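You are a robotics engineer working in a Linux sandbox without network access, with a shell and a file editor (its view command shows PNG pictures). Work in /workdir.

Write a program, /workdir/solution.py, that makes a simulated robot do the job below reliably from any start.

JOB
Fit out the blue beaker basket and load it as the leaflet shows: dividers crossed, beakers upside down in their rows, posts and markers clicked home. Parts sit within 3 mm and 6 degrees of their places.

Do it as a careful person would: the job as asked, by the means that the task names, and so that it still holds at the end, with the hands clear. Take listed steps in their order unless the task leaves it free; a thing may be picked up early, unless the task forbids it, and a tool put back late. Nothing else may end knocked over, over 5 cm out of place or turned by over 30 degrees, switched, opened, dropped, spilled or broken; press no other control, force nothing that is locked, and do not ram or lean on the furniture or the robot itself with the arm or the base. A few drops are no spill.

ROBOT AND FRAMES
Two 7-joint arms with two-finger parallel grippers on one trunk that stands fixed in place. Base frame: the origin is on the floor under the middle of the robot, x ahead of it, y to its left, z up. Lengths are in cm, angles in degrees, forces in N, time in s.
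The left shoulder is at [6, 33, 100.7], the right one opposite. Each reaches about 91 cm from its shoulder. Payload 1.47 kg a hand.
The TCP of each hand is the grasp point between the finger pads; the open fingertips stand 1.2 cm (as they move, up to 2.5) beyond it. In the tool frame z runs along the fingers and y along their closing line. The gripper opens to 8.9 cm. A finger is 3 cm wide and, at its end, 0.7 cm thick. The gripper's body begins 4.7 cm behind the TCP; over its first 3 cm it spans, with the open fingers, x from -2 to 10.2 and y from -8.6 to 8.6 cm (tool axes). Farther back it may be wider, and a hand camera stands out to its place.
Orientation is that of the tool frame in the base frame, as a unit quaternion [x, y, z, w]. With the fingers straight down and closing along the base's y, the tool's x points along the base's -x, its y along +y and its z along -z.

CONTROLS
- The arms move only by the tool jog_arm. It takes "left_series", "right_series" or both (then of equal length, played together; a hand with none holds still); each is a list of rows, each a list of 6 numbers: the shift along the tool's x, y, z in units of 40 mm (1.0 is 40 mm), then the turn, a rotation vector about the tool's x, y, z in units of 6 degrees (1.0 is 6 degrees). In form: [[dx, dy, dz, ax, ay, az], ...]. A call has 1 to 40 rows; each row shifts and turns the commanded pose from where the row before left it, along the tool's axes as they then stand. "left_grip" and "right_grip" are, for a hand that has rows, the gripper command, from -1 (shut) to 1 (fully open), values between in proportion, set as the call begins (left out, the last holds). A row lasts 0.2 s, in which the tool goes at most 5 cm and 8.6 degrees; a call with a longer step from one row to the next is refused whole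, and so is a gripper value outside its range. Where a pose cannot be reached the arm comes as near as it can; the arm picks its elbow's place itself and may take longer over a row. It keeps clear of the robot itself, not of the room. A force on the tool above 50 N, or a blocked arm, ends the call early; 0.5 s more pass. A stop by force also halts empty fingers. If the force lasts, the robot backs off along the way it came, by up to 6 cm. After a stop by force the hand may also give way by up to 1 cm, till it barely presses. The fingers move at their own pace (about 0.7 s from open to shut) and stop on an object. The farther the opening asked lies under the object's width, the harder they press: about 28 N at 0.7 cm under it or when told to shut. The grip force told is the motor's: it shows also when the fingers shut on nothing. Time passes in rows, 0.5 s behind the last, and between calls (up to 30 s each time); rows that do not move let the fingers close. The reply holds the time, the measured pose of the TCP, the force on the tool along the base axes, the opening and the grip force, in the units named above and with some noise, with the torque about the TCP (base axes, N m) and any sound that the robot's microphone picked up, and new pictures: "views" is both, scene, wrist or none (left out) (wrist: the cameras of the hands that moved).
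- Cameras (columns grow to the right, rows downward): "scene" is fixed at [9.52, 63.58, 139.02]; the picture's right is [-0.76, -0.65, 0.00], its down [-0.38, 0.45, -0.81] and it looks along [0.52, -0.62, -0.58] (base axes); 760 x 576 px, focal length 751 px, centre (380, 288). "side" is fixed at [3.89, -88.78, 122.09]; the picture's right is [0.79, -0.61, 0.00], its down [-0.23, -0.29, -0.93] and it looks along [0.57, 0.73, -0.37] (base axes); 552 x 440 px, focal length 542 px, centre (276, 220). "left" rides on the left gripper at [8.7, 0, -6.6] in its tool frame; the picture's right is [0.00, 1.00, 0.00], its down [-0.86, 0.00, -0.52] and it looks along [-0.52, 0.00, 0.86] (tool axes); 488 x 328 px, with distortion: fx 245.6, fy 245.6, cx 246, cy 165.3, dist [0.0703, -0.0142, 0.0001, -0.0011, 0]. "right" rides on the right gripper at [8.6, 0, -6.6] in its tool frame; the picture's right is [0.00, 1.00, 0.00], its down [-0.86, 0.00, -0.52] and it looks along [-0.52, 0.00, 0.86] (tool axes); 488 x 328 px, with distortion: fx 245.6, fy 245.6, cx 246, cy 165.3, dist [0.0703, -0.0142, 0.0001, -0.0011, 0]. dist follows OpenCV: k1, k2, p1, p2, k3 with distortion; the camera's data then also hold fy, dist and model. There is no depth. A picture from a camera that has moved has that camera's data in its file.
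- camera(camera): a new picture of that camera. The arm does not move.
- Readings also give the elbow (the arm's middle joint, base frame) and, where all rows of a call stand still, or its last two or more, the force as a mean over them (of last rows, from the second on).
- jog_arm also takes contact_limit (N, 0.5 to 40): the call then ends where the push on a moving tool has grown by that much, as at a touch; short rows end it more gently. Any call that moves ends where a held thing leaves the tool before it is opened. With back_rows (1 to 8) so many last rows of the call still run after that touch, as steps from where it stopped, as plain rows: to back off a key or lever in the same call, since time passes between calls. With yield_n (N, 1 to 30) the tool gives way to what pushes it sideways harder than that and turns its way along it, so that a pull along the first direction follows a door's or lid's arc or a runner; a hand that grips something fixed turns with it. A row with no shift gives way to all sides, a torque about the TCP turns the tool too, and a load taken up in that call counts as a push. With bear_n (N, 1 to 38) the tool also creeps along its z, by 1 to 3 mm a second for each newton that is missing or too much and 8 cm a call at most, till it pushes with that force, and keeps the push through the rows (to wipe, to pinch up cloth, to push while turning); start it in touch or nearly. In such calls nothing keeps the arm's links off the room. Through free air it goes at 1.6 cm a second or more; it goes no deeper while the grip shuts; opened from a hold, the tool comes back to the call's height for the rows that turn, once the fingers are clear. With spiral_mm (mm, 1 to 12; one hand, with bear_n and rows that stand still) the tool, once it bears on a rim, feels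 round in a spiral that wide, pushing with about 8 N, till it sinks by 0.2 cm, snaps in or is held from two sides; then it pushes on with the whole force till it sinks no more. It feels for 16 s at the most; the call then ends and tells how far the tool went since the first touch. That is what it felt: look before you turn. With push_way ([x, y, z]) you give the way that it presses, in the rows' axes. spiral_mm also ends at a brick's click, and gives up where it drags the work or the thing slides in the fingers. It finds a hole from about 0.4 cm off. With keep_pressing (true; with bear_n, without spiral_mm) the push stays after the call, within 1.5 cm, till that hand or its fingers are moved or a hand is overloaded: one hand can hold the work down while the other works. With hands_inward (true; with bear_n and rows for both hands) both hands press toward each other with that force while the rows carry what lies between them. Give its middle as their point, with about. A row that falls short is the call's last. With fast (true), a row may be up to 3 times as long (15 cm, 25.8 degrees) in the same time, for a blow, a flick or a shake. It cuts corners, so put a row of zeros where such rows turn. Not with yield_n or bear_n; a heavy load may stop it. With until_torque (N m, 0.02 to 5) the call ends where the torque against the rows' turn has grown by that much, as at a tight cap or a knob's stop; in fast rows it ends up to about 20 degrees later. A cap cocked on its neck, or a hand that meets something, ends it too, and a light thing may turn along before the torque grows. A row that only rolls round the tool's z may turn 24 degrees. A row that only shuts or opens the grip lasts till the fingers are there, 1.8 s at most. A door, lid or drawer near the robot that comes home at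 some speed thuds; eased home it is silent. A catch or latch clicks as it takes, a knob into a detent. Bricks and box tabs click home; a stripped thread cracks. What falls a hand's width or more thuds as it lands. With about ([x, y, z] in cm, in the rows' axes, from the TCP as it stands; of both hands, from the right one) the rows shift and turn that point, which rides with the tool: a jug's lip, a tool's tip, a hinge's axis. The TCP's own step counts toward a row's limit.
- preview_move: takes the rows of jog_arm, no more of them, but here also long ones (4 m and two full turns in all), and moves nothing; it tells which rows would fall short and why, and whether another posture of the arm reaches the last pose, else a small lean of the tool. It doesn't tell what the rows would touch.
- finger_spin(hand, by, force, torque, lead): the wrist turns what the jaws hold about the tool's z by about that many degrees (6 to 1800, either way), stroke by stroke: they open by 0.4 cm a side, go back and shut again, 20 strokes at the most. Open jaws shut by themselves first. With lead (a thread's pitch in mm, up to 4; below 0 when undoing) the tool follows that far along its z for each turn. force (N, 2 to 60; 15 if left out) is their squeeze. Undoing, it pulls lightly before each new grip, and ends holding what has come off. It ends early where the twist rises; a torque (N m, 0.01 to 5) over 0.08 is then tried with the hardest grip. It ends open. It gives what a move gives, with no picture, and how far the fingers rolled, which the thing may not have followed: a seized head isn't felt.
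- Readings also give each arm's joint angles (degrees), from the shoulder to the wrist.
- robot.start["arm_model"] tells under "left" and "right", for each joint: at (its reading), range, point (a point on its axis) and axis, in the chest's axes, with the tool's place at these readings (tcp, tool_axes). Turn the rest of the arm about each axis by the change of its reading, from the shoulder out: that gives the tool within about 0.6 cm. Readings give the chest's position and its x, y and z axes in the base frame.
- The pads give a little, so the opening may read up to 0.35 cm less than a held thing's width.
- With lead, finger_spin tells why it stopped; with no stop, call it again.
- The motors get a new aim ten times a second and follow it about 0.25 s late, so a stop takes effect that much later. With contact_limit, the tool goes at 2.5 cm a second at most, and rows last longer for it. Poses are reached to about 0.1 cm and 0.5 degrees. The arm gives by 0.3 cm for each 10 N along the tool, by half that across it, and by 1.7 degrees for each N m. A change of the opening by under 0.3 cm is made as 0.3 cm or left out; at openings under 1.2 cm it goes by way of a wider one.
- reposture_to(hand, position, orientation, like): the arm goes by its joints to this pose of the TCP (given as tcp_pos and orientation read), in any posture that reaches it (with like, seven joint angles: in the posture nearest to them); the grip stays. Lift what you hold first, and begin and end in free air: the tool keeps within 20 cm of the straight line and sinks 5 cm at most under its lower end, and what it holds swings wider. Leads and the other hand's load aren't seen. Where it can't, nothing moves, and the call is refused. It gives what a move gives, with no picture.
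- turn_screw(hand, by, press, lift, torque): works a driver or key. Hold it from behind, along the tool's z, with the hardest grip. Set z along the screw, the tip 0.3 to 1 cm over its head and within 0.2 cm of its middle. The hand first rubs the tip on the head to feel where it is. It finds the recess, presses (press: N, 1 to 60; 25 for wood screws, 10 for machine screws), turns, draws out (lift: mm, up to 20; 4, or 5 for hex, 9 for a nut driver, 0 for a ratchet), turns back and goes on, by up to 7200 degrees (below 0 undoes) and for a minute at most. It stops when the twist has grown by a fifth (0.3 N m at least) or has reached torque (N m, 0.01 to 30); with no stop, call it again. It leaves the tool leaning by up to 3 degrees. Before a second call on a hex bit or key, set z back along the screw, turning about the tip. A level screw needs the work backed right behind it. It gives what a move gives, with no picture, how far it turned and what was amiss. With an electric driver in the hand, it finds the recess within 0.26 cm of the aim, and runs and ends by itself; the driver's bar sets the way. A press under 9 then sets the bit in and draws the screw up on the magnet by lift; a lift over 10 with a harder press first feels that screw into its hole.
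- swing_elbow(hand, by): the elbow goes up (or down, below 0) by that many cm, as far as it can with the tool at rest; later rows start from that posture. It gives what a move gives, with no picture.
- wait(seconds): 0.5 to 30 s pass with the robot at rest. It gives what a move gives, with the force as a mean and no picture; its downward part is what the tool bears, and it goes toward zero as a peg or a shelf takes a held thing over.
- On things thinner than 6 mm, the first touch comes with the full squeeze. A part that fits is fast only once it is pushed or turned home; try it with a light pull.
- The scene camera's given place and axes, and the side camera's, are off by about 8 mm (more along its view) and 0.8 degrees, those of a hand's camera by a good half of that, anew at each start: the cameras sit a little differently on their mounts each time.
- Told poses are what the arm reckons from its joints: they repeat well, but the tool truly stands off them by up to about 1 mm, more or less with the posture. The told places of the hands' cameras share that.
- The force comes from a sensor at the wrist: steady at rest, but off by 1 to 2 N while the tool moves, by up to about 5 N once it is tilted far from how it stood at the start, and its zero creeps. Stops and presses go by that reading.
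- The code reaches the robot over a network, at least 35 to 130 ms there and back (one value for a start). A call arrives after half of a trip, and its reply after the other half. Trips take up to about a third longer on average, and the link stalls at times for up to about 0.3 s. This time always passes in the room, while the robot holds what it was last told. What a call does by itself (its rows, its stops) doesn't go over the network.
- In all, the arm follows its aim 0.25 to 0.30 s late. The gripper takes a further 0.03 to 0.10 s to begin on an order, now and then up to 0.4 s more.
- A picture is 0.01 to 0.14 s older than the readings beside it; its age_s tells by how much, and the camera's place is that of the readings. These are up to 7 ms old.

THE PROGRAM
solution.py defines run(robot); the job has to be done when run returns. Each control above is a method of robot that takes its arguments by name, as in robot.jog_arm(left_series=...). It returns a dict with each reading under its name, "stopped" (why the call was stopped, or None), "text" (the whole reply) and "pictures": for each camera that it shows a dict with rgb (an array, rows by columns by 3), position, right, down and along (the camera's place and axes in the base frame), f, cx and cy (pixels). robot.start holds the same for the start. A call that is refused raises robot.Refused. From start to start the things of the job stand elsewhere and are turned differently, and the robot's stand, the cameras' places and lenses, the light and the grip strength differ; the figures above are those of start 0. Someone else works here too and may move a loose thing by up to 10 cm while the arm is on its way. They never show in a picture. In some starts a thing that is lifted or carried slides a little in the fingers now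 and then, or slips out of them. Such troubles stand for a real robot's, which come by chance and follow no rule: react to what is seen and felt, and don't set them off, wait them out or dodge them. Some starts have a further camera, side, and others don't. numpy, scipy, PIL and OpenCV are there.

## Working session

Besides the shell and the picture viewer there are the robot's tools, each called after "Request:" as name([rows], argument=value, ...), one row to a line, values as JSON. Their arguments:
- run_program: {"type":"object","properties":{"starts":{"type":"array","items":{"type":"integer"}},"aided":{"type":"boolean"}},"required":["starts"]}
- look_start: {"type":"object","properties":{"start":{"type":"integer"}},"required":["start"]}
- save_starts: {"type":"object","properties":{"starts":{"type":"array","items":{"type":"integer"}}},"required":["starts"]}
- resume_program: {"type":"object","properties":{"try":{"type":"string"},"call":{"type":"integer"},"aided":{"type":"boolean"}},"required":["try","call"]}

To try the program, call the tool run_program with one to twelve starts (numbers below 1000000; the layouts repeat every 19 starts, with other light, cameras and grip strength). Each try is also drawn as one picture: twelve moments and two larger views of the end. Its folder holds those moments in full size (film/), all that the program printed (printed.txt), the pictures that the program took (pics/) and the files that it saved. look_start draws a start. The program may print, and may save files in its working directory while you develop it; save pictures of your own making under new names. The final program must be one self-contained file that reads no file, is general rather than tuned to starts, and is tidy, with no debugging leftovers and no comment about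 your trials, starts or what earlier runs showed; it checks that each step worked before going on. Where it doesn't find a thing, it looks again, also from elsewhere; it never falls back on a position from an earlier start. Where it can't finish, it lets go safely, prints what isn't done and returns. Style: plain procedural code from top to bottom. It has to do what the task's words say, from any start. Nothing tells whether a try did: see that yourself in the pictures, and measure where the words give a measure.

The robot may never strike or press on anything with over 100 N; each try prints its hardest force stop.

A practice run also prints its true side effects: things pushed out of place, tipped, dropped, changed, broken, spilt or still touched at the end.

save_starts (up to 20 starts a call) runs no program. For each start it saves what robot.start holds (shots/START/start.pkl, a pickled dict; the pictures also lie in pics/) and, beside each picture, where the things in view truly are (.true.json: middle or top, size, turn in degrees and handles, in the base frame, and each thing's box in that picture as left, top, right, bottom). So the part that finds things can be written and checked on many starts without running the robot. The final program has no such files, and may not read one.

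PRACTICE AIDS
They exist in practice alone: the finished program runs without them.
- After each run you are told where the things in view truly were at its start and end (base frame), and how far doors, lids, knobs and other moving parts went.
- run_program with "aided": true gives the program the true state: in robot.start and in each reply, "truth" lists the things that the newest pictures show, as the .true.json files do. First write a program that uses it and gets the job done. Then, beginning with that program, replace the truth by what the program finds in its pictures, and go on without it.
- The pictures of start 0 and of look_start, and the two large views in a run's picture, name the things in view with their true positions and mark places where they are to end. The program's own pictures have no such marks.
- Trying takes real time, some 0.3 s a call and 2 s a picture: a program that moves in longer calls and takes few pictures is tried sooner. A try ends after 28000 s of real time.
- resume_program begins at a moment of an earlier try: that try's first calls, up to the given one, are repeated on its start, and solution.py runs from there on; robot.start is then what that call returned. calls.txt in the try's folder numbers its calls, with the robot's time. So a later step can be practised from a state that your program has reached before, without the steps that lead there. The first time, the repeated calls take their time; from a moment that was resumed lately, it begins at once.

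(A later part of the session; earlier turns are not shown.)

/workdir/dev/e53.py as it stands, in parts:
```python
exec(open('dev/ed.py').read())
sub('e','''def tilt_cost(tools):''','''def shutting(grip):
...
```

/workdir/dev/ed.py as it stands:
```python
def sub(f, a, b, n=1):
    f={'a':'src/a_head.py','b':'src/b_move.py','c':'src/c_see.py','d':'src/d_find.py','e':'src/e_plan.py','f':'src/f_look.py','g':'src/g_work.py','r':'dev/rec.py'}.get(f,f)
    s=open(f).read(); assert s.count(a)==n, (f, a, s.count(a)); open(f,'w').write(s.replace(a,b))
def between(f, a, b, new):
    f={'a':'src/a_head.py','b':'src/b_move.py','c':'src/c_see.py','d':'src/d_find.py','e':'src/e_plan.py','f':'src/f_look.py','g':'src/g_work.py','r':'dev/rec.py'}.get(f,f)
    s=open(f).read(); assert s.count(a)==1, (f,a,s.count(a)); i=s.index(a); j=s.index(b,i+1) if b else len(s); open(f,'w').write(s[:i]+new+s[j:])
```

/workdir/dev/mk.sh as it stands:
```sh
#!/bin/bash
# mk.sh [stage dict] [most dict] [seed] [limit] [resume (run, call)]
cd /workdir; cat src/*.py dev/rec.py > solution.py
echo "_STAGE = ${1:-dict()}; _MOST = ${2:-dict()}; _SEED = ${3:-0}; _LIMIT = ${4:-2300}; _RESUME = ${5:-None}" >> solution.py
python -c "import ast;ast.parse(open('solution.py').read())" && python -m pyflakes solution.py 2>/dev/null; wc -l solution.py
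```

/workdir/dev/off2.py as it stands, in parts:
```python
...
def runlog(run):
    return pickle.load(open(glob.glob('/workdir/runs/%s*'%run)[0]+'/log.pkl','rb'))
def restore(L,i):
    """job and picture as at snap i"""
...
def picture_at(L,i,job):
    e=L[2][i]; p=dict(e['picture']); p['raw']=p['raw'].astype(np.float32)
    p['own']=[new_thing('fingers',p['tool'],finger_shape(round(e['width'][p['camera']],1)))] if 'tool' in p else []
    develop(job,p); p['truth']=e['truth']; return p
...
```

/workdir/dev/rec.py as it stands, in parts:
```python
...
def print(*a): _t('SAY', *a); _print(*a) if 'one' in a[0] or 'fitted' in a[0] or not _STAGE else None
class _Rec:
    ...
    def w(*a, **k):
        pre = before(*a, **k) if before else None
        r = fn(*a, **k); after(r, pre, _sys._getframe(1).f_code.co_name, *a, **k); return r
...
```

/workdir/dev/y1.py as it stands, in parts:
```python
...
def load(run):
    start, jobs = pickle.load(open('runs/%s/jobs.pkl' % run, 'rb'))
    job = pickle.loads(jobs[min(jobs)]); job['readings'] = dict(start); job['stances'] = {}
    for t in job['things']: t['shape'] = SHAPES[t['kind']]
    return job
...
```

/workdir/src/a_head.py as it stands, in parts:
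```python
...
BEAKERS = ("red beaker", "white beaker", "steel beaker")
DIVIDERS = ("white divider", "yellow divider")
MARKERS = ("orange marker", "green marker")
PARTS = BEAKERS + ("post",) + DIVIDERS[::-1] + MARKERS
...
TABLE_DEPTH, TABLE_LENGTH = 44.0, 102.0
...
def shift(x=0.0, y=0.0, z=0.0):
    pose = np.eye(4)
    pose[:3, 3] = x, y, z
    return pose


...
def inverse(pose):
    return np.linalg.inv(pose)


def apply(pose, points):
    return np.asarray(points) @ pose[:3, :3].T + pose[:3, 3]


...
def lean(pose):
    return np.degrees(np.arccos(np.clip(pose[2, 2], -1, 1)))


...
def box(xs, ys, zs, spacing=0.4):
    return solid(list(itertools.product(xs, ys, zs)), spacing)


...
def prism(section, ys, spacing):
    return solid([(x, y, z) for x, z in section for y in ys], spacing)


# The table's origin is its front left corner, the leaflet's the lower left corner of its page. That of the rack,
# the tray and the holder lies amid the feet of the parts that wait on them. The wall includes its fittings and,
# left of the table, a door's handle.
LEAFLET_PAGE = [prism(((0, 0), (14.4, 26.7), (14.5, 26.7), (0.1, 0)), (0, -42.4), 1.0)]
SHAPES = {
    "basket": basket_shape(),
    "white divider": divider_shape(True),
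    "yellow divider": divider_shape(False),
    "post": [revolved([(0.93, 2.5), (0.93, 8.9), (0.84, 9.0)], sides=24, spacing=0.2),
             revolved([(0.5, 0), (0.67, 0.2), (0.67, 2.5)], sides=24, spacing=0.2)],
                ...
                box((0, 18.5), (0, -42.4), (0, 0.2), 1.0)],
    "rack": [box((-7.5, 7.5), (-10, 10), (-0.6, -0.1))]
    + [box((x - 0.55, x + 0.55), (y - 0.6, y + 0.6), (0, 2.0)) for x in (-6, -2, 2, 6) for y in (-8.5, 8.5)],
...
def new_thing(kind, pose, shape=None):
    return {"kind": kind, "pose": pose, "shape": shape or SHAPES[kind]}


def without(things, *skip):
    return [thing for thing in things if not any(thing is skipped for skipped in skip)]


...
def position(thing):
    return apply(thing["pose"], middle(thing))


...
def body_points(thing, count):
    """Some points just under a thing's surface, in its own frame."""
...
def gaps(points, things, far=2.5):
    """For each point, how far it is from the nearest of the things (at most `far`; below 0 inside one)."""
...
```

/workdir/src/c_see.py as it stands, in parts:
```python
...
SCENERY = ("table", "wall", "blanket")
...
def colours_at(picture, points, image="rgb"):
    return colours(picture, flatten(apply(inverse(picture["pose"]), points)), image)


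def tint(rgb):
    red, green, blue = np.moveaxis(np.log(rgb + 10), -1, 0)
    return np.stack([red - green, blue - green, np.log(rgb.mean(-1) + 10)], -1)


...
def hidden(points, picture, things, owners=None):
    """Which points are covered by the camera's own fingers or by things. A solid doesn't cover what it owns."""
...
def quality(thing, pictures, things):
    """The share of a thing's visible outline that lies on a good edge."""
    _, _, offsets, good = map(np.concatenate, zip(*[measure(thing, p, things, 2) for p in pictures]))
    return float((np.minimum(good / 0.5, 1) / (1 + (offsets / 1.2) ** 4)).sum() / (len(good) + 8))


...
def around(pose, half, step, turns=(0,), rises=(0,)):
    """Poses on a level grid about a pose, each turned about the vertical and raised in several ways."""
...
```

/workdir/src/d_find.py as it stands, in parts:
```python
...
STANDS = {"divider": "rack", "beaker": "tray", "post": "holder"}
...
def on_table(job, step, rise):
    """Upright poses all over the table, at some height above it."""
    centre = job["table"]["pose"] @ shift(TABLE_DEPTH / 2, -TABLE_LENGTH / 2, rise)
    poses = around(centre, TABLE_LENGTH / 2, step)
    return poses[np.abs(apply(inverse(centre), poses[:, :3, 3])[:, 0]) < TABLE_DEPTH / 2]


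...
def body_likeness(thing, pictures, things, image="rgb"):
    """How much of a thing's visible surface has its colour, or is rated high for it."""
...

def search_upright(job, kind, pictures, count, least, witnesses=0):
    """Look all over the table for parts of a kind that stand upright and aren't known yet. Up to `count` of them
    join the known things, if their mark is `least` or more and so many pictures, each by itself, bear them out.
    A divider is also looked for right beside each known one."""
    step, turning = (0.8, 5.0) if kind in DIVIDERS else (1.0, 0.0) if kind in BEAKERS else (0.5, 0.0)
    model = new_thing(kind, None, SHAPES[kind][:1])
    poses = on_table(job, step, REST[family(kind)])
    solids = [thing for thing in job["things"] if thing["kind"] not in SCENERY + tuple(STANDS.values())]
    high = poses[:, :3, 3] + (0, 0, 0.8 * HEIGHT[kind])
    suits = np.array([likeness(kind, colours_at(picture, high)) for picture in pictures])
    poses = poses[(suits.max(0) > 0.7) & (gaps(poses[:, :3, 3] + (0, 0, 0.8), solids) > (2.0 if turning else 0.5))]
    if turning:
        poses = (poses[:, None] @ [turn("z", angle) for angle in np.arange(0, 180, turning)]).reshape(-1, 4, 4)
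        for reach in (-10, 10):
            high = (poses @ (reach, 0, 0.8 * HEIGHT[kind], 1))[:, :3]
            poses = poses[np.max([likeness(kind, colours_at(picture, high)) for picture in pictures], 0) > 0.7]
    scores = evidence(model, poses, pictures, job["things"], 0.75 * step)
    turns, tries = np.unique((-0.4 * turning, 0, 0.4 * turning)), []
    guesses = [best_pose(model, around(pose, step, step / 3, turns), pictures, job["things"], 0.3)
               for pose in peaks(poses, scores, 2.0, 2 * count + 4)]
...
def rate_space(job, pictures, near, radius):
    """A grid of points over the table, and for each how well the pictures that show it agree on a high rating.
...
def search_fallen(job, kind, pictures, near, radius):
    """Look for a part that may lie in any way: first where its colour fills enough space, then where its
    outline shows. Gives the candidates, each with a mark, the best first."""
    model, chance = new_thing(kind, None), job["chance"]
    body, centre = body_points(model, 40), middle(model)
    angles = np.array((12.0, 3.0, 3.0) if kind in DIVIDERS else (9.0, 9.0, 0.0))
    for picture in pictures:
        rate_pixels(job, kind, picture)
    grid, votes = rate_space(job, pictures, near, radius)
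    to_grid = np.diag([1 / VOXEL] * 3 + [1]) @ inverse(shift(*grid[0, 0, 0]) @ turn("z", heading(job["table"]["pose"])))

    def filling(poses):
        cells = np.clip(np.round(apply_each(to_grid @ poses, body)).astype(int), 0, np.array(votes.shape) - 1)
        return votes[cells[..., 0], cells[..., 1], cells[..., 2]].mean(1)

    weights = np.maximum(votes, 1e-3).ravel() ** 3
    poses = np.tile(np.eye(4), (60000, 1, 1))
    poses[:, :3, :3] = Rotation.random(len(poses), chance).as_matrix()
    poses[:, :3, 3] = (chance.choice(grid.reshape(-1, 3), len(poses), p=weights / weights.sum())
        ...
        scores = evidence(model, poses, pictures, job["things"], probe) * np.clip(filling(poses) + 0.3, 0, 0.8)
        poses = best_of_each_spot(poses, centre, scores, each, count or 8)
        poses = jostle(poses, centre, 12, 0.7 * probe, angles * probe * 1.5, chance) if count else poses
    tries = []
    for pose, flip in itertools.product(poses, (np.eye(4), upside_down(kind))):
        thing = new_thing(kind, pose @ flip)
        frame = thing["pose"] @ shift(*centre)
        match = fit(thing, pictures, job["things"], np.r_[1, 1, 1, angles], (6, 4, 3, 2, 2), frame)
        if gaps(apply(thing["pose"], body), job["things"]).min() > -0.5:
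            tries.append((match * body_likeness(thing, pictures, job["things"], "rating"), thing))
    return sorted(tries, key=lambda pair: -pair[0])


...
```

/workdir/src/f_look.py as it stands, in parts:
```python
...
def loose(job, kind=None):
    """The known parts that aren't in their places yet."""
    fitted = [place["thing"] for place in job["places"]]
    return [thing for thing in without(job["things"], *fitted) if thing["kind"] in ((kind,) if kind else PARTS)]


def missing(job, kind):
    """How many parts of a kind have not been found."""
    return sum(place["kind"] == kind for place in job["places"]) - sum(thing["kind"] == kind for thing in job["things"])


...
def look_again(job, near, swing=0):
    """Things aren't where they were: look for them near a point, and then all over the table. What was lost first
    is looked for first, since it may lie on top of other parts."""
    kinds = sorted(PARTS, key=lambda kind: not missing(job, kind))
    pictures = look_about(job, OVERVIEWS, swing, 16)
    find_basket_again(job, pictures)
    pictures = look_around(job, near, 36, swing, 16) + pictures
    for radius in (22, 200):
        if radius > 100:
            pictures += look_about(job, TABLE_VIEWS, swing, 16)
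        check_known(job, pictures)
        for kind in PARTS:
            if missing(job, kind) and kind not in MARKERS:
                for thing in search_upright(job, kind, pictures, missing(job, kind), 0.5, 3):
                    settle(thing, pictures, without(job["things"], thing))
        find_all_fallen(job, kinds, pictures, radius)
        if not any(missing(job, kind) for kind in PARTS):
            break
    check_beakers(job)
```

```bash
cd /workdir; cat > dev/z2.py <<'E'
exec(open('dev/off2.py').read())
seen = set(); rows=[]
for d in sorted(glob.glob('runs/0[234]*'), reverse=True):
    st = d.split('start')[1]
    if st in seen or not os.path.exists(d + '/trace.txt'): continue
    tr = open(d + '/trace.txt').read()
    if 'pics survey [6, 7, 8, 9, 10]' not in tr: continue
    try: L = runlog(d[5:])
    except Exception: continue
    if len(L[2]) < 12 or not L[2][10]['truth']: continue
    seen.add(st)
    job, _ = restore(L, 11)
    pics = [picture_at(L, i, job) for i in range(11)]
    known=[t for t in job['things'] if t['kind']=='post']
    leaf=[t for t in job['things'] if t['kind']=='leaflet'][0]
    job['things']=[t for t in job['things'] if t['kind'] in SCENERY+BEAKERS+('basket','leaflet')]
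    base=list(job['things'])
    found=search_upright(job,'post',pics,7,0.1)
    P=np.array([position(t) for t in known]); c=np.median(P,0)
    out=[]
    for t in found:
        m=new_thing('post',t['pose'],SHAPES['post'][:1])
        q=quality(m,pics,base); b=body_likeness(m,pics,base); w=sorted([quality(m,[p],base) for p in pics])[::-1]
        real=np.linalg.norm(position(t)-c)<9.5
        pts=apply(m['pose'],body_points(m,200))
        seenc=np.concatenate([colours_at(p,pts[~hidden(pts,p,base)]) for p in pics]); seenc=seenc[np.isfinite(seenc[:,0])]
        rows.append((int(st),real,q,b,w[0],w[1],w[2],*np.median(tint(seenc),0),*apply(inverse(leaf['pose']),position(t))[:2],*position(t)[:2]))
        out.append('%s%.2f'%('' if real else 'X',q*b))
    print(d,int(st)%19,out,flush=True)
pickle.dump(np.array(rows),open('/tmp/z2.pkl','wb'))
E
time python dev/z2.py
```

```text
runs/042_start186 15 ['0.84', '0.77', '0.77', '0.66', 'X0.35', 'X0.35', 'X0.35']
runs/042_start184 13 ['0.58', '0.50', '0.46', 'X0.38', 'X0.34', 'X0.31', 'X0.30']
runs/042_start181 10 ['0.86', '0.83', '0.79', '0.64', 'X0.42', '0.35', '0.29']
runs/040_start148 15 ['0.84', '0.81', '0.79', '0.66', 'X0.42', 'X0.41', 'X0.37']
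runs/040_start147 14 ['0.84', '0.81', '0.81', '0.71', 'X0.42', 'X0.39', '0.37']
runs/040_start146 13 ['0.83', '0.83', '0.81', '0.65', '0.47', 'X0.41', 'X0.36']
runs/040_start145 12 ['0.89', '0.85', '0.84', '0.74', 'X0.43', '0.42', '0.39']
runs/040_start144 11 ['0.83', '0.82', '0.80', '0.76', 'X0.41', 'X0.38', '0.31']
runs/040_start143 10 ['0.86', '0.84', '0.82', '0.61', 'X0.41', 'X0.29', '0.28']
runs/040_start142 9 ['0.84', '0.82', '0.81', '0.67', 'X0.42', 'X0.37', 'X0.35']
runs/040_start136 3 ['0.89', '0.88', '0.83', '0.67', '0.36', 'X0.32', 'X0.28']
runs/039_start141 8 ['0.85', '0.83', '0.82', '0.68', 'X0.39', 'X0.34', '0.32']
runs/039_start140 7 ['0.82', '0.81', '0.77', '0.67', 'X0.37', 'X0.34', '0.30']
runs/039_start139 6 ['0.89', '0.87', '0.82', '0.66', '0.41', 'X0.41', 'X0.38']
runs/039_start138 5 ['0.81', '0.77', '0.77', '0.72', 'X0.35', '0.32', '0.32']
runs/039_start137 4 ['0.85', '0.82', '0.81', '0.69', '0.38', '0.37', 'X0.36']
runs/039_start135 2 ['0.85', '0.83', '0.76', '0.60', 'X0.38', '0.38', '0.34']
runs/039_start134 1 ['0.85', '0.84', '0.84', '0.74', 'X0.43', '0.39', '0.36']
runs/036_start170 18 ['0.85', '0.84', '0.77', '0.75', '0.38', 'X0.37', 'X0.36']
runs/034_start162 10 ['0.83', '0.82', '0.81', '0.62', 'X0.40', '0.31', 'X0.31']
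runs/034_start161 9 ['0.87', '0.85', '0.81', '0.64', 'X0.40', 'X0.29', 'X0.28']
runs/034_start160 8 ['0.81', '0.80', '0.80', '0.62', 'X0.41', 'X0.38', 'X0.37']
runs/034_start159 7 ['0.84', '0.82', '0.80', '0.65', 'X0.40', '0.35', 'X0.33']
runs/034_start157 5 ['0.80', '0.79', '0.78', '0.74', '0.43', '0.39', '0.38']
runs/034_start156 4 ['0.83', '0.81', '0.78', '0.66', 'X0.35', 'X0.31', 'X0.28']
runs/034_start155 3 ['0.87', '0.77', '0.76', '0.62', 'X0.40', '0.33', 'X0.32']
runs/034_start154 2 ['0.74', '0.71', '0.60', '0.50', 'X0.45', 'X0.39', 'X0.32']
runs/034_start153 1 ['0.83', '0.83', '0.76', '0.68', 'X0.42', '0.37', '0.32']
runs/029_start133 0 ['0.82', '0.79', '0.77', '0.76', 'X0.41', 'X0.36', 'X0.34']
runs/029_start132 18 ['0.83', '0.80', '0.78', '0.76', 'X0.47', '0.40', '0.36']
runs/029_start131 17 ['0.85', '0.85', '0.75', '0.71', '0.49', 'X0.42', '0.42']
runs/029_start130 16 ['0.86', '0.85', '0.84', '0.76', '0.43', '0.42', '0.41']
runs/029_start129 15 ['0.83', '0.82', '0.80', '0.69', 'X0.39', 'X0.37', 'X0.36']
runs/029_start128 14 ['0.81', '0.81', '0.80', '0.66', 'X0.43', 'X0.36', '0.36']
runs/029_start127 13 ['0.83', '0.82', '0.82', '0.66', 'X0.41', '0.40', 'X0.39']
runs/029_start126 12 ['0.87', '0.85', '0.81', '0.74', '0.37', '0.37', '0.36']
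runs/029_start125 11 ['0.88', '0.85', '0.83', '0.77', '0.39', 'X0.39', '0.38']
runs/029_start124 10 ['0.82', '0.82', '0.80', '0.63', 'X0.40', 'X0.39', 'X0.35']
runs/028_start123 9 ['0.86', '0.84', '0.82', '0.68', 'X0.41', 'X0.34', '0.33']
runs/028_start122 8 ['0.85', '0.81', '0.78', '0.65', 'X0.40', 'X0.39', 'X0.30']
runs/028_start121 7 ['0.81', '0.80', '0.77', '0.64', 'X0.49', 'X0.34', 'X0.31']
runs/028_start120 6 ['0.87', '0.84', '0.82', '0.69', 'X0.50', 'X0.44', '0.37']
runs/028_start119 5 ['0.86', '0.82', '0.80', '0.71', '0.40', 'X0.38', '0.38']
runs/028_start117 3 ['0.83', '0.77', '0.76', '0.61', 'X0.40', 'X0.32', '0.29']
runs/028_start116 2 ['0.84', '0.75', '0.74', '0.62', 'X0.41', '0.37', '0.35']
runs/028_start115 1 ['0.84', '0.83', '0.80', '0.71', 'X0.42', 'X0.42', '0.36']
runs/028_start114 0 ['0.88', '0.83', '0.78', '0.77', '0.39', '0.36', '0.36']
runs/028_start113 18 ['0.82', '0.79', '0.76', '0.75', 'X0.41', '0.37', '0.36']
runs/028_start112 17 ['0.88', '0.87', '0.84', '0.76', 'X0.48', '0.46', '0.44']
runs/020_start111 16 ['0.86', '0.84', '0.83', '0.75', 'X0.40', '0.40', '0.39']
runs/020_start110 15 ['0.87', '0.82', '0.78', '0.66', 'X0.45', 'X0.40', 'X0.39']
runs/020_start109 14 ['0.84', '0.83', '0.82', '0.71', '0.37', '0.36', '0.35']
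runs/020_start108 13 ['0.87', '0.81', '0.79', '0.62', 'X0.56', '0.45', 'X0.40']
runs/020_start107 12 ['0.83', '0.82', '0.80', '0.74', 'X0.40', 'X0.40', 'X0.39']
runs/020_start106 11 ['0.82', '0.80', '0.78', '0.72', 'X0.30', '0.30', '0.28']
runs/020_start105 10 ['0.81', '0.81', '0.80', '0.60', 'X0.48', 'X0.37', 'X0.37']
runs/020_start104 9 ['0.85', '0.83', '0.83', '0.66', 'X0.42', 'X0.39', 'X0.34']
real	3m8.206s
user	3m36.347s
sys	0m2.063s
```

```bash
cd /workdir; python - <<'E'
import pickle,numpy as np
np.set_printoptions(suppress=True,linewidth=200,precision=2)
R=pickle.load(open('/tmp/z2.pkl','rb'))
ph=R[R[:,1]==0]; ph=ph[np.argsort(-ph[:,2]*ph[:,3])]
print('start real q b w0 w1 w2 tint(3) leaflet-xy xy'); print(ph[:45])
real=np.concatenate([R[R[:,0]==s][:4] for s in np.unique(R[:,0])]); real=real[real[:,1]==1]
print(np.percentile(real[:,2:10],[0,2,10,50,90,98,100],axis=0))
print(R[R[:,0]==184]); print(R[R[:,0]==154]); print(R[R[:,0]==108])
E
```

```text
start real q b w0 w1 w2 tint(3) leaflet-xy xy
[[108.     0.     0.59   0.95   0.63   0.     0.    -0.04  -0.02   3.28 -22.55  18.78  32.32  13.16]
 [120.     0.     0.54   0.92   0.63   0.53   0.38  -0.01  -0.09   3.59  18.56  -6.11  73.5  -21.62]
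 [121.     0.     0.52   0.95   0.52   0.     0.    -0.04  -0.04   3.09 -22.6   18.62  41.32   7.28]
 [112.     0.     0.5    0.97   0.5    0.     0.    -0.04  -0.05   3.17 -23.67  16.18  41.45  -4.59]
 [105.     0.     0.5    0.96   0.69   0.39   0.17   0.    -0.08   3.72  16.79  -5.09  81.73 -10.63]
 [132.     0.     0.48   0.99   0.56   0.48   0.41  -0.03  -0.05   3.87  18.71  43.71  63.63  23.05]
 [154.     0.     0.49   0.92   0.63   0.37   0.2    0.01  -0.1    3.59  17.94  -5.58  77.92 -16.12]
 [110.     0.     0.46   0.97   0.46   0.46   0.43  -0.02  -0.07   4.14  18.92   9.23  73.85  -1.3 ]
 [120.     0.     0.45   0.98   0.53   0.43   0.41  -0.03  -0.07   3.97  18.97   9.11  73.86  -6.4 ]
 [134.     0.     0.44   0.98   0.54   0.41   0.4   -0.04  -0.05   4.03  19.36   9.87  78.97  -6.34]
 [128.     0.     0.43   0.99   0.45   0.44   0.41  -0.04  -0.06   4.04  18.93   9.21  78.93  -6.41]
 [145.     0.     0.44   0.98   0.44   0.     0.    -0.05  -0.04   3.15 -24.35  20.77  40.7    0.17]
 [153.     0.     0.44   0.97   0.61   0.44   0.4   -0.02  -0.08   4.06  19.22   9.95  78.92  -6.38]
 [104.     0.     0.48   0.88   0.58   0.12   0.    -0.03  -0.06   3.38 -22.88  18.76  31.98  13.09]
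 [131.     0.     0.43   0.99   0.41   0.41   0.41  -0.03  -0.08   3.96  18.81   9.31  83.79 -11.27]
 [181.     0.     0.43   0.98   0.42   0.4    0.39  -0.04  -0.06   4.11  18.93   9.3   84.01   3.5 ]
 [115.     0.     0.43   0.99   0.41   0.41   0.4   -0.04  -0.07   4.03  19.45   9.71  78.88  -6.36]
 [115.     0.     0.47   0.9    0.64   0.44   0.31  -0.01  -0.09   3.48  17.33  -4.79  76.75 -20.86]
 [142.     0.     0.43   0.98   0.41   0.41   0.4   -0.03  -0.06   4.05  19.06   9.16  73.91   3.6 ]
 [148.     0.     0.42   0.98   0.64   0.41   0.4   -0.01  -0.08   4.22  20.    49.57  74.56  39.21]
 [147.     0.     0.42   0.98   0.45   0.42   0.39  -0.03  -0.09   4.04  18.88   9.22  78.89  -6.4 ]
 [148.     0.     0.42   0.98   0.58   0.39   0.39  -0.04  -0.07   4.04  19.03   9.1   73.83  -1.26]
 [160.     0.     0.43   0.96   0.69   0.4    0.39  -0.01  -0.09   4.27  20.11  49.83  74.97  39.31]
 [113.     0.     0.44   0.94   0.51   0.48   0.47  -0.01  -0.07   3.73  16.84  42.87  61.66  22.36]
 [123.     0.     0.42   0.98   0.44   0.4    0.39  -0.04  -0.07   3.99  18.9    9.24  73.97   3.6 ]
 [146.     0.     0.42   0.97   0.47   0.44   0.42  -0.03  -0.06   4.02  19.12   9.36  74.19   3.7 ]
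 [143.     0.     0.42   0.97   0.47   0.4    0.39  -0.03  -0.08   4.12  19.02   9.38  84.23   3.61]
 [139.     0.     0.42   0.97   0.42   0.41   0.41  -0.03  -0.08   3.98  18.94   9.12  73.79  -6.4 ]
 [133.     0.     0.42   0.97   0.5    0.39   0.38  -0.02  -0.09   4.06  18.73   9.35  83.73 -11.32]
 [127.     0.     0.42   0.98   0.46   0.4    0.38  -0.04  -0.07   4.11  18.92   9.28  73.92   3.73]
 [144.     0.     0.41   0.99   0.39   0.38   0.38  -0.04  -0.05   4.07  18.85   9.39  89.    -6.35]
 [116.     0.     0.41   0.98   0.4    0.39   0.38  -0.03  -0.07   4.07  18.85   9.3   78.9   -1.26]
 [107.     0.     0.42   0.96   0.42   0.     0.    -0.08  -0.04   3.26 -23.88  20.28  41.06  -0.46]
 [161.     0.     0.41   0.99   0.4    0.39   0.38  -0.03  -0.08   4.05  19.05   9.1   73.93   3.62]
 [108.     0.     0.41   0.98   0.43   0.42   0.39  -0.04  -0.06   4.05  19.09   9.12  73.98   3.6 ]
 [162.     0.     0.42   0.96   0.41   0.41   0.39  -0.04  -0.09   4.07  18.9    9.26  84.01   3.65]
 [117.     0.     0.42   0.95   0.63   0.45   0.4   -0.01  -0.09   4.16  19.11   9.12  73.93  -1.36]
 [110.     0.     0.44   0.9    0.46   0.     0.    -0.03  -0.02   3.18 -24.18  21.73  30.69  11.  ]
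 [122.     0.     0.41   0.99   0.6    0.38   0.38  -0.01  -0.09   4.21  20.1   49.71  74.9   39.21]
 [107.     0.     0.41   0.97   0.39   0.39   0.39  -0.04  -0.07   4.12  18.98   9.26  83.96 -11.33]
 [159.     0.     0.4    0.98   0.41   0.39   0.39  -0.03  -0.08   4.05  20.61   9.16  84.31  -1.37]
 [111.     0.     0.41   0.97   0.41   0.     0.    -0.02  -0.05   3.16 -24.01  20.63  30.88  -5.2 ]
 [124.     0.     0.42   0.95   0.4    0.39   0.39  -0.03  -0.09   4.14  19.1    9.22  84.04   3.68]
 [155.     0.     0.4    0.98   0.38   0.38   0.37  -0.02  -0.07   4.06  19.05   9.08  73.86  -1.32]
 [154.     0.     0.44   0.9    0.72   0.42   0.1    0.03  -0.11   3.52  15.8   -4.18  75.78 -14.72]]
[[ 0.6   0.7   0.64  0.52  0.   -0.12 -0.09  3.53]
 [ 0.63  0.84  0.69  0.54  0.   -0.09 -0.07  3.61]
 [ 0.69  0.93  0.74  0.61  0.25 -0.05 -0.06  3.72]
 [ 0.84  0.97  0.85  0.82  0.58 -0.03 -0.03  3.87]
 [ 0.88  0.99  0.88  0.86  0.71 -0.01 -0.02  4.08]
 [ 0.9   0.99  0.89  0.87  0.75 -0.01 -0.    4.18]
 [ 0.92  0.99  0.89  0.88  0.76 -0.    0.    4.25]]
[[184.     1.     0.79   0.74   0.87   0.65   0.    -0.11  -0.02   4.24 -17.39  43.5   37.26  37.85]
 [184.     1.     0.69   0.72   0.81   0.52   0.46  -0.12  -0.02   3.98 -18.67  51.76  35.93  46.11]
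 [184.     1.     0.65   0.7    0.8    0.57   0.01  -0.12  -0.02   4.14 -18.03  47.64  36.59  41.98]
 [184.     0.     0.39   0.97   0.55   0.38   0.11   0.02  -0.07   3.82  14.5   -4.21  69.43  -9.67]
 [184.     0.     0.37   0.94   0.45   0.42   0.42  -0.07  -0.06   4.23  19.49  11.58  74.32   6.15]
 [184.     0.     0.4    0.77   0.54   0.21   0.1   -0.03  -0.03   3.08 -24.31  -2.7   30.61  -8.39]
 [184.     0.     0.35   0.85   0.41   0.35   0.27   0.07  -0.09   4.08  -8.72  39.98  45.95  34.39]]
[[154.     1.     0.83   0.89   0.85   0.76   0.75  -0.02  -0.09   4.13 -15.63  47.27  44.16  36.61]
 [154.     1.     0.83   0.85   0.85   0.74   0.7   -0.02  -0.08   4.25 -15.55  43.06  44.25  32.41]
 [154.     1.     0.74   0.82   0.83   0.7    0.52  -0.01  -0.08   3.95 -15.71  51.47  44.06  40.81]
 [154.     1.     0.6    0.83   0.64   0.56   0.37  -0.01  -0.09   4.   -15.79  55.73  43.96  45.07]
 [154.     0.     0.49   0.92   0.63   0.37   0.2    0.01  -0.1    3.59  17.94  -5.58  77.92 -16.12]
 [154.     0.     0.44   0.9    0.72   0.42   0.1    0.03  -0.11   3.52  15.8   -4.18  75.78 -14.72]
 [154.     0.     0.38   0.83   0.39   0.39   0.38  -0.02  -0.12   4.21  18.89   9.29  78.82  -1.24]]
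[[108.     1.     0.91   0.95   0.89   0.86   0.    -0.04  -0.02   4.04 -18.17  47.62  36.63  42.01]
 [108.     1.     0.86   0.94   0.86   0.84   0.49  -0.05  -0.02   4.17 -17.56  43.48  37.26  37.87]
 [108.     1.     0.81   0.98   0.83   0.71   0.5   -0.04  -0.03   3.88 -18.79  51.79  36.01  46.18]
 [108.     1.     0.63   0.98   0.67   0.56   0.    -0.04  -0.03   3.89 -19.39  55.75  35.4   50.14]
 [108.     0.     0.59   0.95   0.63   0.     0.    -0.04  -0.02   3.28 -22.55  18.78  32.32  13.16]
 [108.     1.     0.53   0.85   0.69   0.52   0.34  -0.04  -0.03   4.17 -18.42  54.23  36.37  48.62]
 [108.     0.     0.41   0.98   0.43   0.42   0.39  -0.04  -0.06   4.05  19.09   9.12  73.98   3.6 ]]
```

```bash
cd /workdir; cat dev/ed.py; grep -n "survey\|search_upright\|look_about\|look_around" dev/rec.py; cat > dev/z3.py <<'E'
exec(open('dev/ed.py').read())
sub('a_head', '''    "rack": [box(''', '''    "shade": [prism(((0, 0), (14.4, 27), (22, 27), (22, 0)), (-0.5, -42.4), 99)],
    "rack": [box(''')
sub('a_head', '''# The table's origin is its front left corner, the leaflet's the lower left corner of its page. That of the rack,
# the tray and the holder lies amid the feet of the parts that wait on them. The wall includes its fittings and,
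# left of the table, a door's handle.
''', '''# The table's origin is its front left corner; that of the leaflet and the shade behind it is the lower left corner
# of its page. That of the rack, the tray and the holder lies amid the feet of the parts that wait on them. The wall
# includes its fittings and, left of the table, a door's handle.
''')
sub('d_find', '''    """Upright poses all over the table, at some height above it."""
    centre = job["table"]["pose"] @ shift(TABLE_DEPTH / 2, -TABLE_LENGTH / 2, rise)
    poses = around(centre, TABLE_LENGTH / 2, step)
    return poses[np.abs(apply(inverse(centre), poses[:, :3, 3])[:, 0]) < TABLE_DEPTH / 2]
''', '''    """Upright poses at some height all over the table, short of the dark wall behind it."""
    depth = TABLE_DEPTH - 3
    centre = job["table"]["pose"] @ shift(depth / 2, -TABLE_LENGTH / 2, rise)
    poses = around(centre, TABLE_LENGTH / 2, step)
    return poses[np.abs(apply(inverse(centre), poses[:, :3, 3])[:, 0]) < depth / 2]


def in_shade(job, kind, points):
    """Which points lie behind the leaflet, where the shadows would be taken for a dark part."""
    shade = [new_thing("shade", thing["pose"]) for thing in job["things"] if thing["kind"] == "leaflet"]
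    return gaps(points, shade if kind == "post" else []) < 0
''')
sub('d_find', '''def search_upright(job, kind, pictures, count, least, witnesses=0):
    """Look all over the table for parts of a kind that stand upright and aren't known yet. Up to `count` of them
    join the known things, if their mark is `least` or more and so many pictures, each by itself, bear them out.
''', '''def search_upright(job, kind, pictures, count, least, witnesses):
    """Look all over the table for parts of a kind that stand upright and aren't known yet. Up to `count` of them
    join the known things, if their mark is `least` or more and so many pictures, each by itself, bear them out.
''')
sub('d_find', '''    poses = poses[(suits.max(0) > 0.7) & (gaps(poses[:, :3, 3] + (0, 0, 0.8), solids) > (2.0 if turning else 0.5))]
''', '''    free = gaps(poses[:, :3, 3] + (0, 0, 0.8), solids) > (0.5 if kind in BEAKERS + MARKERS else 2.0)
    poses = poses[(suits.max(0) > 0.7) & free & ~in_shade(job, kind, poses[:, :3, 3])]
''')
sub('d_find', '''    grid, votes = rate_space(job, pictures, near, radius)
''', '''    grid, votes = rate_space(job, pictures, near, radius)
    votes[in_shade(job, kind, grid)] = 0
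''')
sub('d_find', '''        if gaps(apply(thing["pose"], body), job["things"]).min() > -0.5:
''', '''        if gaps(apply(thing["pose"], body), job["things"]).min() > -0.5 and not in_shade(job, kind, position(thing)):
''')
E
python dev/z3.py; diff -r src old/src_final3 | head -60
```

```text
def sub(f, a, b, n=1):
    f={'a':'src/a_head.py','b':'src/b_move.py','c':'src/c_see.py','d':'src/d_find.py','e':'src/e_plan.py','f':'src/f_look.py','g':'src/g_work.py','r':'dev/rec.py'}.get(f,f)
    s=open(f).read(); assert s.count(a)==n, (f, a, s.count(a)); open(f,'w').write(s.replace(a,b))
def between(f, a, b, new):
    f={'a':'src/a_head.py','b':'src/b_move.py','c':'src/c_see.py','d':'src/d_find.py','e':'src/e_plan.py','f':'src/f_look.py','g':'src/g_work.py','r':'dev/rec.py'}.get(f,f)
    s=open(f).read(); assert s.count(a)==1, (f,a,s.count(a)); i=s.index(a); j=s.index(b,i+1) if b else len(s); open(f,'w').write(s[:i]+new+s[j:])
41:        if e['who'] != 'look_about': break
51:    if who in ('basket_in', '<listcomp>', 'search_upright', 'find_scenery', 'search_fallen', 'measure_basket', 'seat_camera', 'look_before_placing', 'check_known', 'marker_mark'): _S['q'] = r; return
58:_wrap('search_upright', lambda r, p, who, job, kind, pics, n, *a: _t('upright', kind, n, *[t['pose'][:3, 3].round(1) for t in r]))
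116:    if who != 'look_about': _t('  pic', len(_SNAPS) - 1, camera, who)
118:_wrap('look_about', lambda r, p, who, *a: _t('  pics', who, [q['index'] for q in r]))
136:_plain_survey = survey
137:def survey(job):
138:    if not _RESUME: return _plain_survey(job)Traceback (most recent call last):
  File "/workdir/dev/z3.py", line 2, in <module>
    sub('a_head', '''    "rack": [box(''', '''    "shade": [prism(((0, 0), (14.4, 27), (22, 27), (22, 0)), (-0.5, -42.4), 99)],
    ~~~^^^^^^^^^^^^^^^^^^^^^^^^^^^^^^^^^^^^^^^^^^^^^^^^^^^^^^^^^^^^^^^^^^^^^^^^^^^^^^^^^^^^^^^^^^^^^^^^^^^^^^^^^^^^^^^^^^^^^^^^
        "rack": [box(''')
        ^^^^^^^^^^^^^^^^^
  File "<string>", line 3, in sub
FileNotFoundError: [Errno 2] No such file or directory: 'a_head'
```

```bash
cd /workdir; sed -i "s/'a_head'/'a'/; s/'d_find'/'d'/" dev/z3.py; cat >> dev/z3.py <<'E'
sub('f', '''def survey(job):
''', '''def find_waiting(job, kind, pictures):
    """Find the parts of a kind that stand upright: first the plain ones, then, after a closer look beside those,
    the doubtful ones. Gives the pictures, with any new ones."""
    plain = search_upright(job, kind, pictures, missing(job, kind), 0.55, 2)
    if missing(job, kind):
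        pictures = pictures + (look_around(job, position(plain[0]), 34) if plain else [])
        search_upright(job, kind, pictures, missing(job, kind), 0.3, 2)
    return pictures


def survey(job):
''')
sub('f', '''                search_upright(job, kind, pictures, missing(job, kind), 0.3)
''', '''                pictures = find_waiting(job, kind, pictures)
''')
E
python dev/z3.py; cat > dev/z4.py <<'E'
exec(open('dev/off2.py').read())
seen = set(); part=int(sys.argv[1]); k=0
_su=search_upright
def look_around(job,*a): job['extra'].append('LOOK'); return []
for d in sorted(glob.glob('runs/0[234]*'), reverse=True):
    st = d.split('start')[1]
    if st in seen or not os.path.exists(d + '/trace.txt'): continue
    tr = open(d + '/trace.txt').read()
    if 'pics survey [6, 7, 8, 9, 10]' not in tr: continue
    seen.add(st); k+=1
    if k%2!=part: continue
    try: L = runlog(d[5:])
    except Exception: continue
    if len(L[2]) < 12 or not L[2][10]['truth']: continue
    job, _ = restore(L, 11); job['extra']=[]
    pics = [picture_at(L, i, job) for i in range(11)]
    old=[t for t in job['things'] if t['kind'] in PARTS]
    job['things']=[t for t in job['things'] if t['kind'] in SCENERY+('basket','leaflet')]
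    out=[]
    for kind in PARTS:
        a=search_upright(job,kind,pics,missing(job,kind),0.55,2)
        if missing(job,kind):
            b=search_upright(job,kind,pics,missing(job,kind),0.3,2); out.append('%s: %d+%d missing %d'%(kind,len(a),len(b),missing(job,kind)))
    for t in job['things']:
        if t['kind'] in PARTS:
            e=min([np.linalg.norm(position(t)-position(o)) for o in old if o['kind']==t['kind']]+[99])
            if e>0.25: out.append('DIFF %s %s %.2f'%(t['kind'],position(t).round(1),e))
    print(d,int(st)%19,out,flush=True)
E
(OMP_NUM_THREADS=1 timeout 560 python dev/z4.py 0 > /tmp/z4a.txt 2>&1 &  OMP_NUM_THREADS=1 timeout 560 python dev/z4.py 1 > /tmp/z4b.txt 2>&1; wait); cat /tmp/z4a.txt /tmp/z4b.txt
```

```text
runs/042_start184 13 ['post: 1+2 missing 1']
runs/040_start148 15 []
runs/040_start146 13 []
runs/040_start144 11 ['orange marker: 0+0 missing 1', 'DIFF green marker [56.9 24.6 75.4] 99.00']
runs/040_start142 9 ['DIFF green marker [42.6 30.5 75.4] 99.00']
runs/039_start141 8 []
runs/039_start139 6 ['white beaker: 2+1 missing 0']
runs/039_start137 4 ['white beaker: 2+1 missing 0']
runs/039_start134 1 ['DIFF white divider [ 41.2 -36.6  77.4] 1.98']
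runs/034_start162 10 []
runs/034_start160 8 []
runs/034_start157 5 ['white beaker: 2+1 missing 0']
runs/034_start155 3 ['white beaker: 2+1 missing 0']
runs/034_start153 1 ['white beaker: 2+1 missing 0']
runs/029_start132 18 ['white beaker: 1+2 missing 0']
runs/029_start130 16 ['white beaker: 2+1 missing 0']
runs/029_start128 14 ['white beaker: 2+1 missing 0']
runs/029_start126 12 []
runs/029_start124 10 ['DIFF white divider [ 45.4 -21.2  77.5] 0.39']
runs/028_start122 8 ['white beaker: 2+1 missing 0', 'DIFF white divider [ 37.  -24.2  77.5] 0.28']
runs/028_start120 6 ['white beaker: 2+1 missing 0']
runs/028_start117 3 ['DIFF white divider [ 35.4 -26.9  77.4] 3.45']
runs/028_start115 1 []
runs/028_start113 18 ['white beaker: 2+1 missing 0']
runs/020_start111 16 ['white beaker: 2+1 missing 0']
runs/020_start109 14 []
runs/020_start107 12 ['DIFF white divider [ 46.9 -40.1  77.5] 1.42']
runs/020_start105 10 ['white beaker: 2+1 missing 0', 'DIFF white divider [ 45.4 -21.2  77.3] 0.66']
runs/042_start186 15 []
runs/042_start181 10 []
runs/040_start147 14 ['white beaker: 2+1 missing 0']
runs/040_start145 12 ['white beaker: 2+1 missing 0', 'DIFF white divider [ 46.8 -40.1  77.3] 1.78']
runs/040_start143 10 ['DIFF white divider [ 45.4 -21.1  77.5] 0.86']
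runs/040_start136 3 []
runs/039_start140 7 []
runs/039_start138 5 ['DIFF steel beaker [72.3 19.6 78.2] 0.25']
runs/039_start135 2 ['white beaker: 2+1 missing 0']
runs/036_start170 18 ['white beaker: 2+1 missing 0']
runs/034_start161 9 ['DIFF green marker [42.6 30.6 75.4] 99.00']
runs/034_start159 7 []
runs/034_start156 4 ['white beaker: 2+1 missing 0', 'DIFF white divider [ 35.2 -27.   77.4] 5.45']
runs/034_start154 2 ['post: 3+1 missing 0']
runs/029_start133 0 []
runs/029_start131 17 ['white beaker: 2+1 missing 0', 'DIFF orange marker [43.6 15.1 75.4] 99.00']
runs/029_start129 15 ['white beaker: 2+1 missing 0']
runs/029_start127 13 []
runs/029_start125 11 ['orange marker: 0+0 missing 1', 'DIFF green marker [56.9 24.7 75.4] 99.00']
runs/028_start123 9 ['white beaker: 2+1 missing 0', 'DIFF green marker [42.6 30.5 75.5] 99.00']
runs/028_start121 7 []
runs/028_start119 5 ['white beaker: 2+1 missing 0']
runs/028_start116 2 []
runs/028_start114 0 ['white beaker: 2+1 missing 0']
runs/028_start112 17 ['white beaker: 2+1 missing 0', 'DIFF orange marker [43.6 15.  75.5] 99.00']
runs/020_start110 15 []
runs/020_start108 13 ['DIFF post [35.4 50.1 79.1] 1.80']
runs/020_start106 11 ['orange marker: 0+0 missing 1', 'DIFF green marker [56.9 24.7 75.4] 99.00']
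runs/020_start104 9 ['green marker: 0+1 missing 0', 'DIFF green marker [42.6 30.6 75.5] 99.00']
```

```bash
cd /workdir; cat > dev/z5.py <<'E'
exec(open('dev/ed.py').read())
between('f','def find_waiting(', 'def survey(job):', '''def find_posts(job, pictures):
    """Dark posts hardly show against the floor: take the plain ones first, and look closer beside them for the rest."""
    plain = search_upright(job, "post", pictures, missing(job, "post"), 0.55, 2)
    if plain and missing(job, "post"):
        pictures = pictures + look_around(job, position(plain[0]), 34)
    search_upright(job, "post", pictures, missing(job, "post"), 0.35, 2)


''')
sub('f','''                pictures = find_waiting(job, kind, pictures)
''','''                if kind == "post":
                    find_posts(job, pictures)
                else:
                    search_upright(job, kind, pictures, missing(job, kind), 0.3, 0)
''')
E
python dev/z5.py
cat > dev/z6.py <<'E'
exec(open('dev/off2.py').read())
for run in ('040_start145','040_start143','039_start134','034_start156','028_start117','020_start107','020_start105'):
    L=runlog(run); job,_=restore(L,11); truth=L[2][10]['truth']+L[2][9]['truth']
    pics=[picture_at(L,i,job) for i in range(11)]
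    def err(ts):
        return [round(min(np.linalg.norm(position(t)-x['centre']) for x in truth if x['name']==t['kind']),2) for t in ts if t['kind'] in DIVIDERS]
    print(run,'then',err(job['things']),end=' ')
    base=[t for t in job['things'] if t['kind'] not in DIVIDERS+MARKERS+tuple(STANDS.values())]
    for least,w in ((0.3,0),(0.55,2)):
        job['things']=list(base)
        for kind in DIVIDERS[::-1]: search_upright(job,kind,pics,2,least,w)
        print((least,w),err(job['things']),end=' ')
    print()
L=runlog('042_start184'); job,_=restore(L,11)
pics=[picture_at(L,i,job) for i in range(11)]
job['things']=[t for t in job['things'] if t['kind'] in SCENERY+BEAKERS+('basket','leaflet')]
look_around=lambda *a:[picture_at(L,i,job) for i in (55,56,57)]
find_posts(job,pics); print([position(t) for t in job['things'] if t['kind']=='post'])
E
python dev/z6.py
```

```text
040_start145 then [np.float64(0.12), np.float64(0.12), np.float64(0.06), np.float64(1.69)] (0.3, 0) [np.float64(0.12), np.float64(0.12), np.float64(0.08), np.float64(0.09)] (0.55, 2) [np.float64(0.12), np.float64(0.12), np.float64(0.08), np.float64(0.09)] 
040_start143 then [np.float64(0.13), np.float64(0.16), np.float64(0.2), np.float64(0.86)] (0.3, 0) [np.float64(0.13), np.float64(0.16), np.float64(0.25), np.float64(0.23)] (0.55, 2) [np.float64(0.13), np.float64(0.16), np.float64(0.25), np.float64(0.23)] 
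039_start134 then [np.float64(0.09), np.float64(0.12), np.float64(0.1), np.float64(2.0)] (0.3, 0) [np.float64(0.09), np.float64(0.12), np.float64(0.14), np.float64(0.12)] (0.55, 2) [np.float64(0.09), np.float64(0.12), np.float64(0.14), np.float64(0.12)] 
034_start156 then [np.float64(0.11), np.float64(0.09), np.float64(0.1), np.float64(5.38)] (0.3, 0) [np.float64(0.11), np.float64(0.09), np.float64(0.15), np.float64(0.15)] (0.55, 2) [np.float64(0.11), np.float64(0.09), np.float64(0.15), np.float64(0.15)] 
028_start117 then [np.float64(0.09), np.float64(0.07), np.float64(0.13), np.float64(3.45)] (0.3, 0) [np.float64(0.09), np.float64(0.07), np.float64(0.16), np.float64(0.15)] (0.55, 2) [np.float64(0.09), np.float64(0.07), np.float64(0.16), np.float64(0.15)] 
020_start107 then [np.float64(0.13), np.float64(0.18), np.float64(0.13), np.float64(1.39)] (0.3, 0) [np.float64(0.13), np.float64(0.18), np.float64(0.18), np.float64(0.23)] (0.55, 2) [np.float64(0.13), np.float64(0.18), np.float64(0.18), np.float64(0.23)] 
020_start105 then [np.float64(0.07), np.float64(0.03), np.float64(0.07), np.float64(0.71)] (0.3, 0) [np.float64(0.07), np.float64(0.03), np.float64(0.07), np.float64(0.09)] (0.55, 2) [np.float64(0.07), np.float64(0.03), np.float64(0.07), np.float64(0.09)] 
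[array([37.26, 37.85, 79.1 ]), array([35.95, 46.19, 79.09]), array([36.61, 42.02, 79.07]), array([35.3 , 50.34, 79.09])]
```

```bash
cd /workdir; python - <<'E'
exec(open('dev/ed.py').read())
sub('f','''    if plain and missing(job, "post"):
        pictures = pictures + look_around(job, position(plain[0]), 34)
    search_upright(job, "post", pictures, missing(job, "post"), 0.35, 2)
''','''    if missing(job, "post"):
        close = look_around(job, position(plain[0]), 34) if plain else []
        search_upright(job, "post", pictures + close, missing(job, "post"), 0.35, 2)
''')
E
cat > dev/z7.py <<'E'
exec(open('dev/off2.py').read())
import re
part=int(sys.argv[1]); k=0; t0=time.time()
runs=sorted(glob.glob('runs/0[234]*'), reverse=True)
for d in runs:
    if not os.path.exists(d + '/trace.txt'): continue
    tr = open(d + '/trace.txt').read()
    sets=re.findall(r'pics look_again \[([\d, ]+)\].*?pics look_around \[([\d, ]+)\]',tr,re.S)
    if not sets: continue
    k+=1
    if k%2!=part: continue
    try: L = runlog(d[5:])
    except Exception: continue
    for a,b in sets[-2:]:
        idx=eval('['+b+','+a+']')
        if max(idx)+1>=len(L[2]): continue
        try: job,_=restore(L,max(idx)+1)
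        except Exception as e: continue
        if 'table' not in job: continue
        pics=[picture_at(L,i,job) for i in idx]
        standing=[t for t in loose(job,'post') if lean(t['pose'])<5 and not any(t is h for h in job['held'].values())]
        job['things']=without(job['things'],*standing); base=list(job['things'])
        found=search_upright(job,'post',pics,len(standing)+2,0.25,2); out=[]
        for t in found:
            m=new_thing('post',t['pose'],SHAPES['post'][:1])
            real=any(np.linalg.norm(position(t)-position(s))<1 for s in standing)
            mk=quality(m,pics,base)*body_likeness(m,pics,base)
            out.append('%.2f'%mk if real else 'X%.2f%s w%d'%(mk,position(t)[:2].round(0),sum(quality(m,[p],base)>.5 for p in pics)))
        print(d[5:],idx[0],len(standing),out,flush=True)
    if time.time()-t0>400: break
E
(OMP_NUM_THREADS=1 timeout 560 python dev/z7.py 0 > /tmp/z4a.txt 2>&1 &  OMP_NUM_THREADS=1 timeout 560 python dev/z7.py 1 > /tmp/z4b.txt 2>&1; wait); cat /tmp/z4a.txt /tmp/z4b.txt | wc -l;  cat /tmp/z4a.txt /tmp/z4b.txt | grep "X\|0\.[234]\|Error"
```

```text
103
040_start142 53 4 ['0.82', 'X0.48[38. 35.] w2']
029_start132 39 4 ['0.79', '0.77', '0.75', 'X0.38[30. 25.] w2']
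028_start119 25 4 ['0.62', 'X0.42[43. 15.] w2']
028_start116 64 4 ['0.60', 'X0.48[46. 33.] w2', 'X0.31[48. 29.] w2']
040_start145 71 4 ['X0.70[48. 22.] w2']
034_start153 72 4 ['0.84', '0.84', '0.81', '0.78', 'X0.36[44. 30.] w2']
029_start131 90 4 ['0.87', '0.81', '0.80', '0.79', 'X0.28[50. 21.] w2']
028_start120 46 4 ['0.77', '0.75', '0.75', '0.74', 'X0.50[39. 31.] w2']
028_start112 45 4 ['0.86', '0.78', '0.76', '0.72', 'X0.44[49. 33.] w2']
```

```bash
cd /workdir; python - <<'E'
exec(open('dev/ed.py').read())
sub('f','''                for thing in search_upright(job, kind, pictures, missing(job, kind), 0.5, 3):
''','''                least = 0.35 if kind == "post" else 0.5
                for thing in search_upright(job, kind, pictures, missing(job, kind), least, 3):
''')
E
dev/mk.sh; awk 'length>120' src/*.py; grep -n -i "stop\|force" runs/041_start181/calls.txt | head; cat runs/041_start181/printed.txt; head -3 runs/041_start181/calls.txt; ls runs/041_start181 | head
```

```text
2413 solution.py
The basket is fitted out and loaded.
1 1.9 s preview_move
2 5.8 s jog_arm
3 8.0 s reposture_to
calls.txt
film
film.png
pics
printed.txt
solution.py
```

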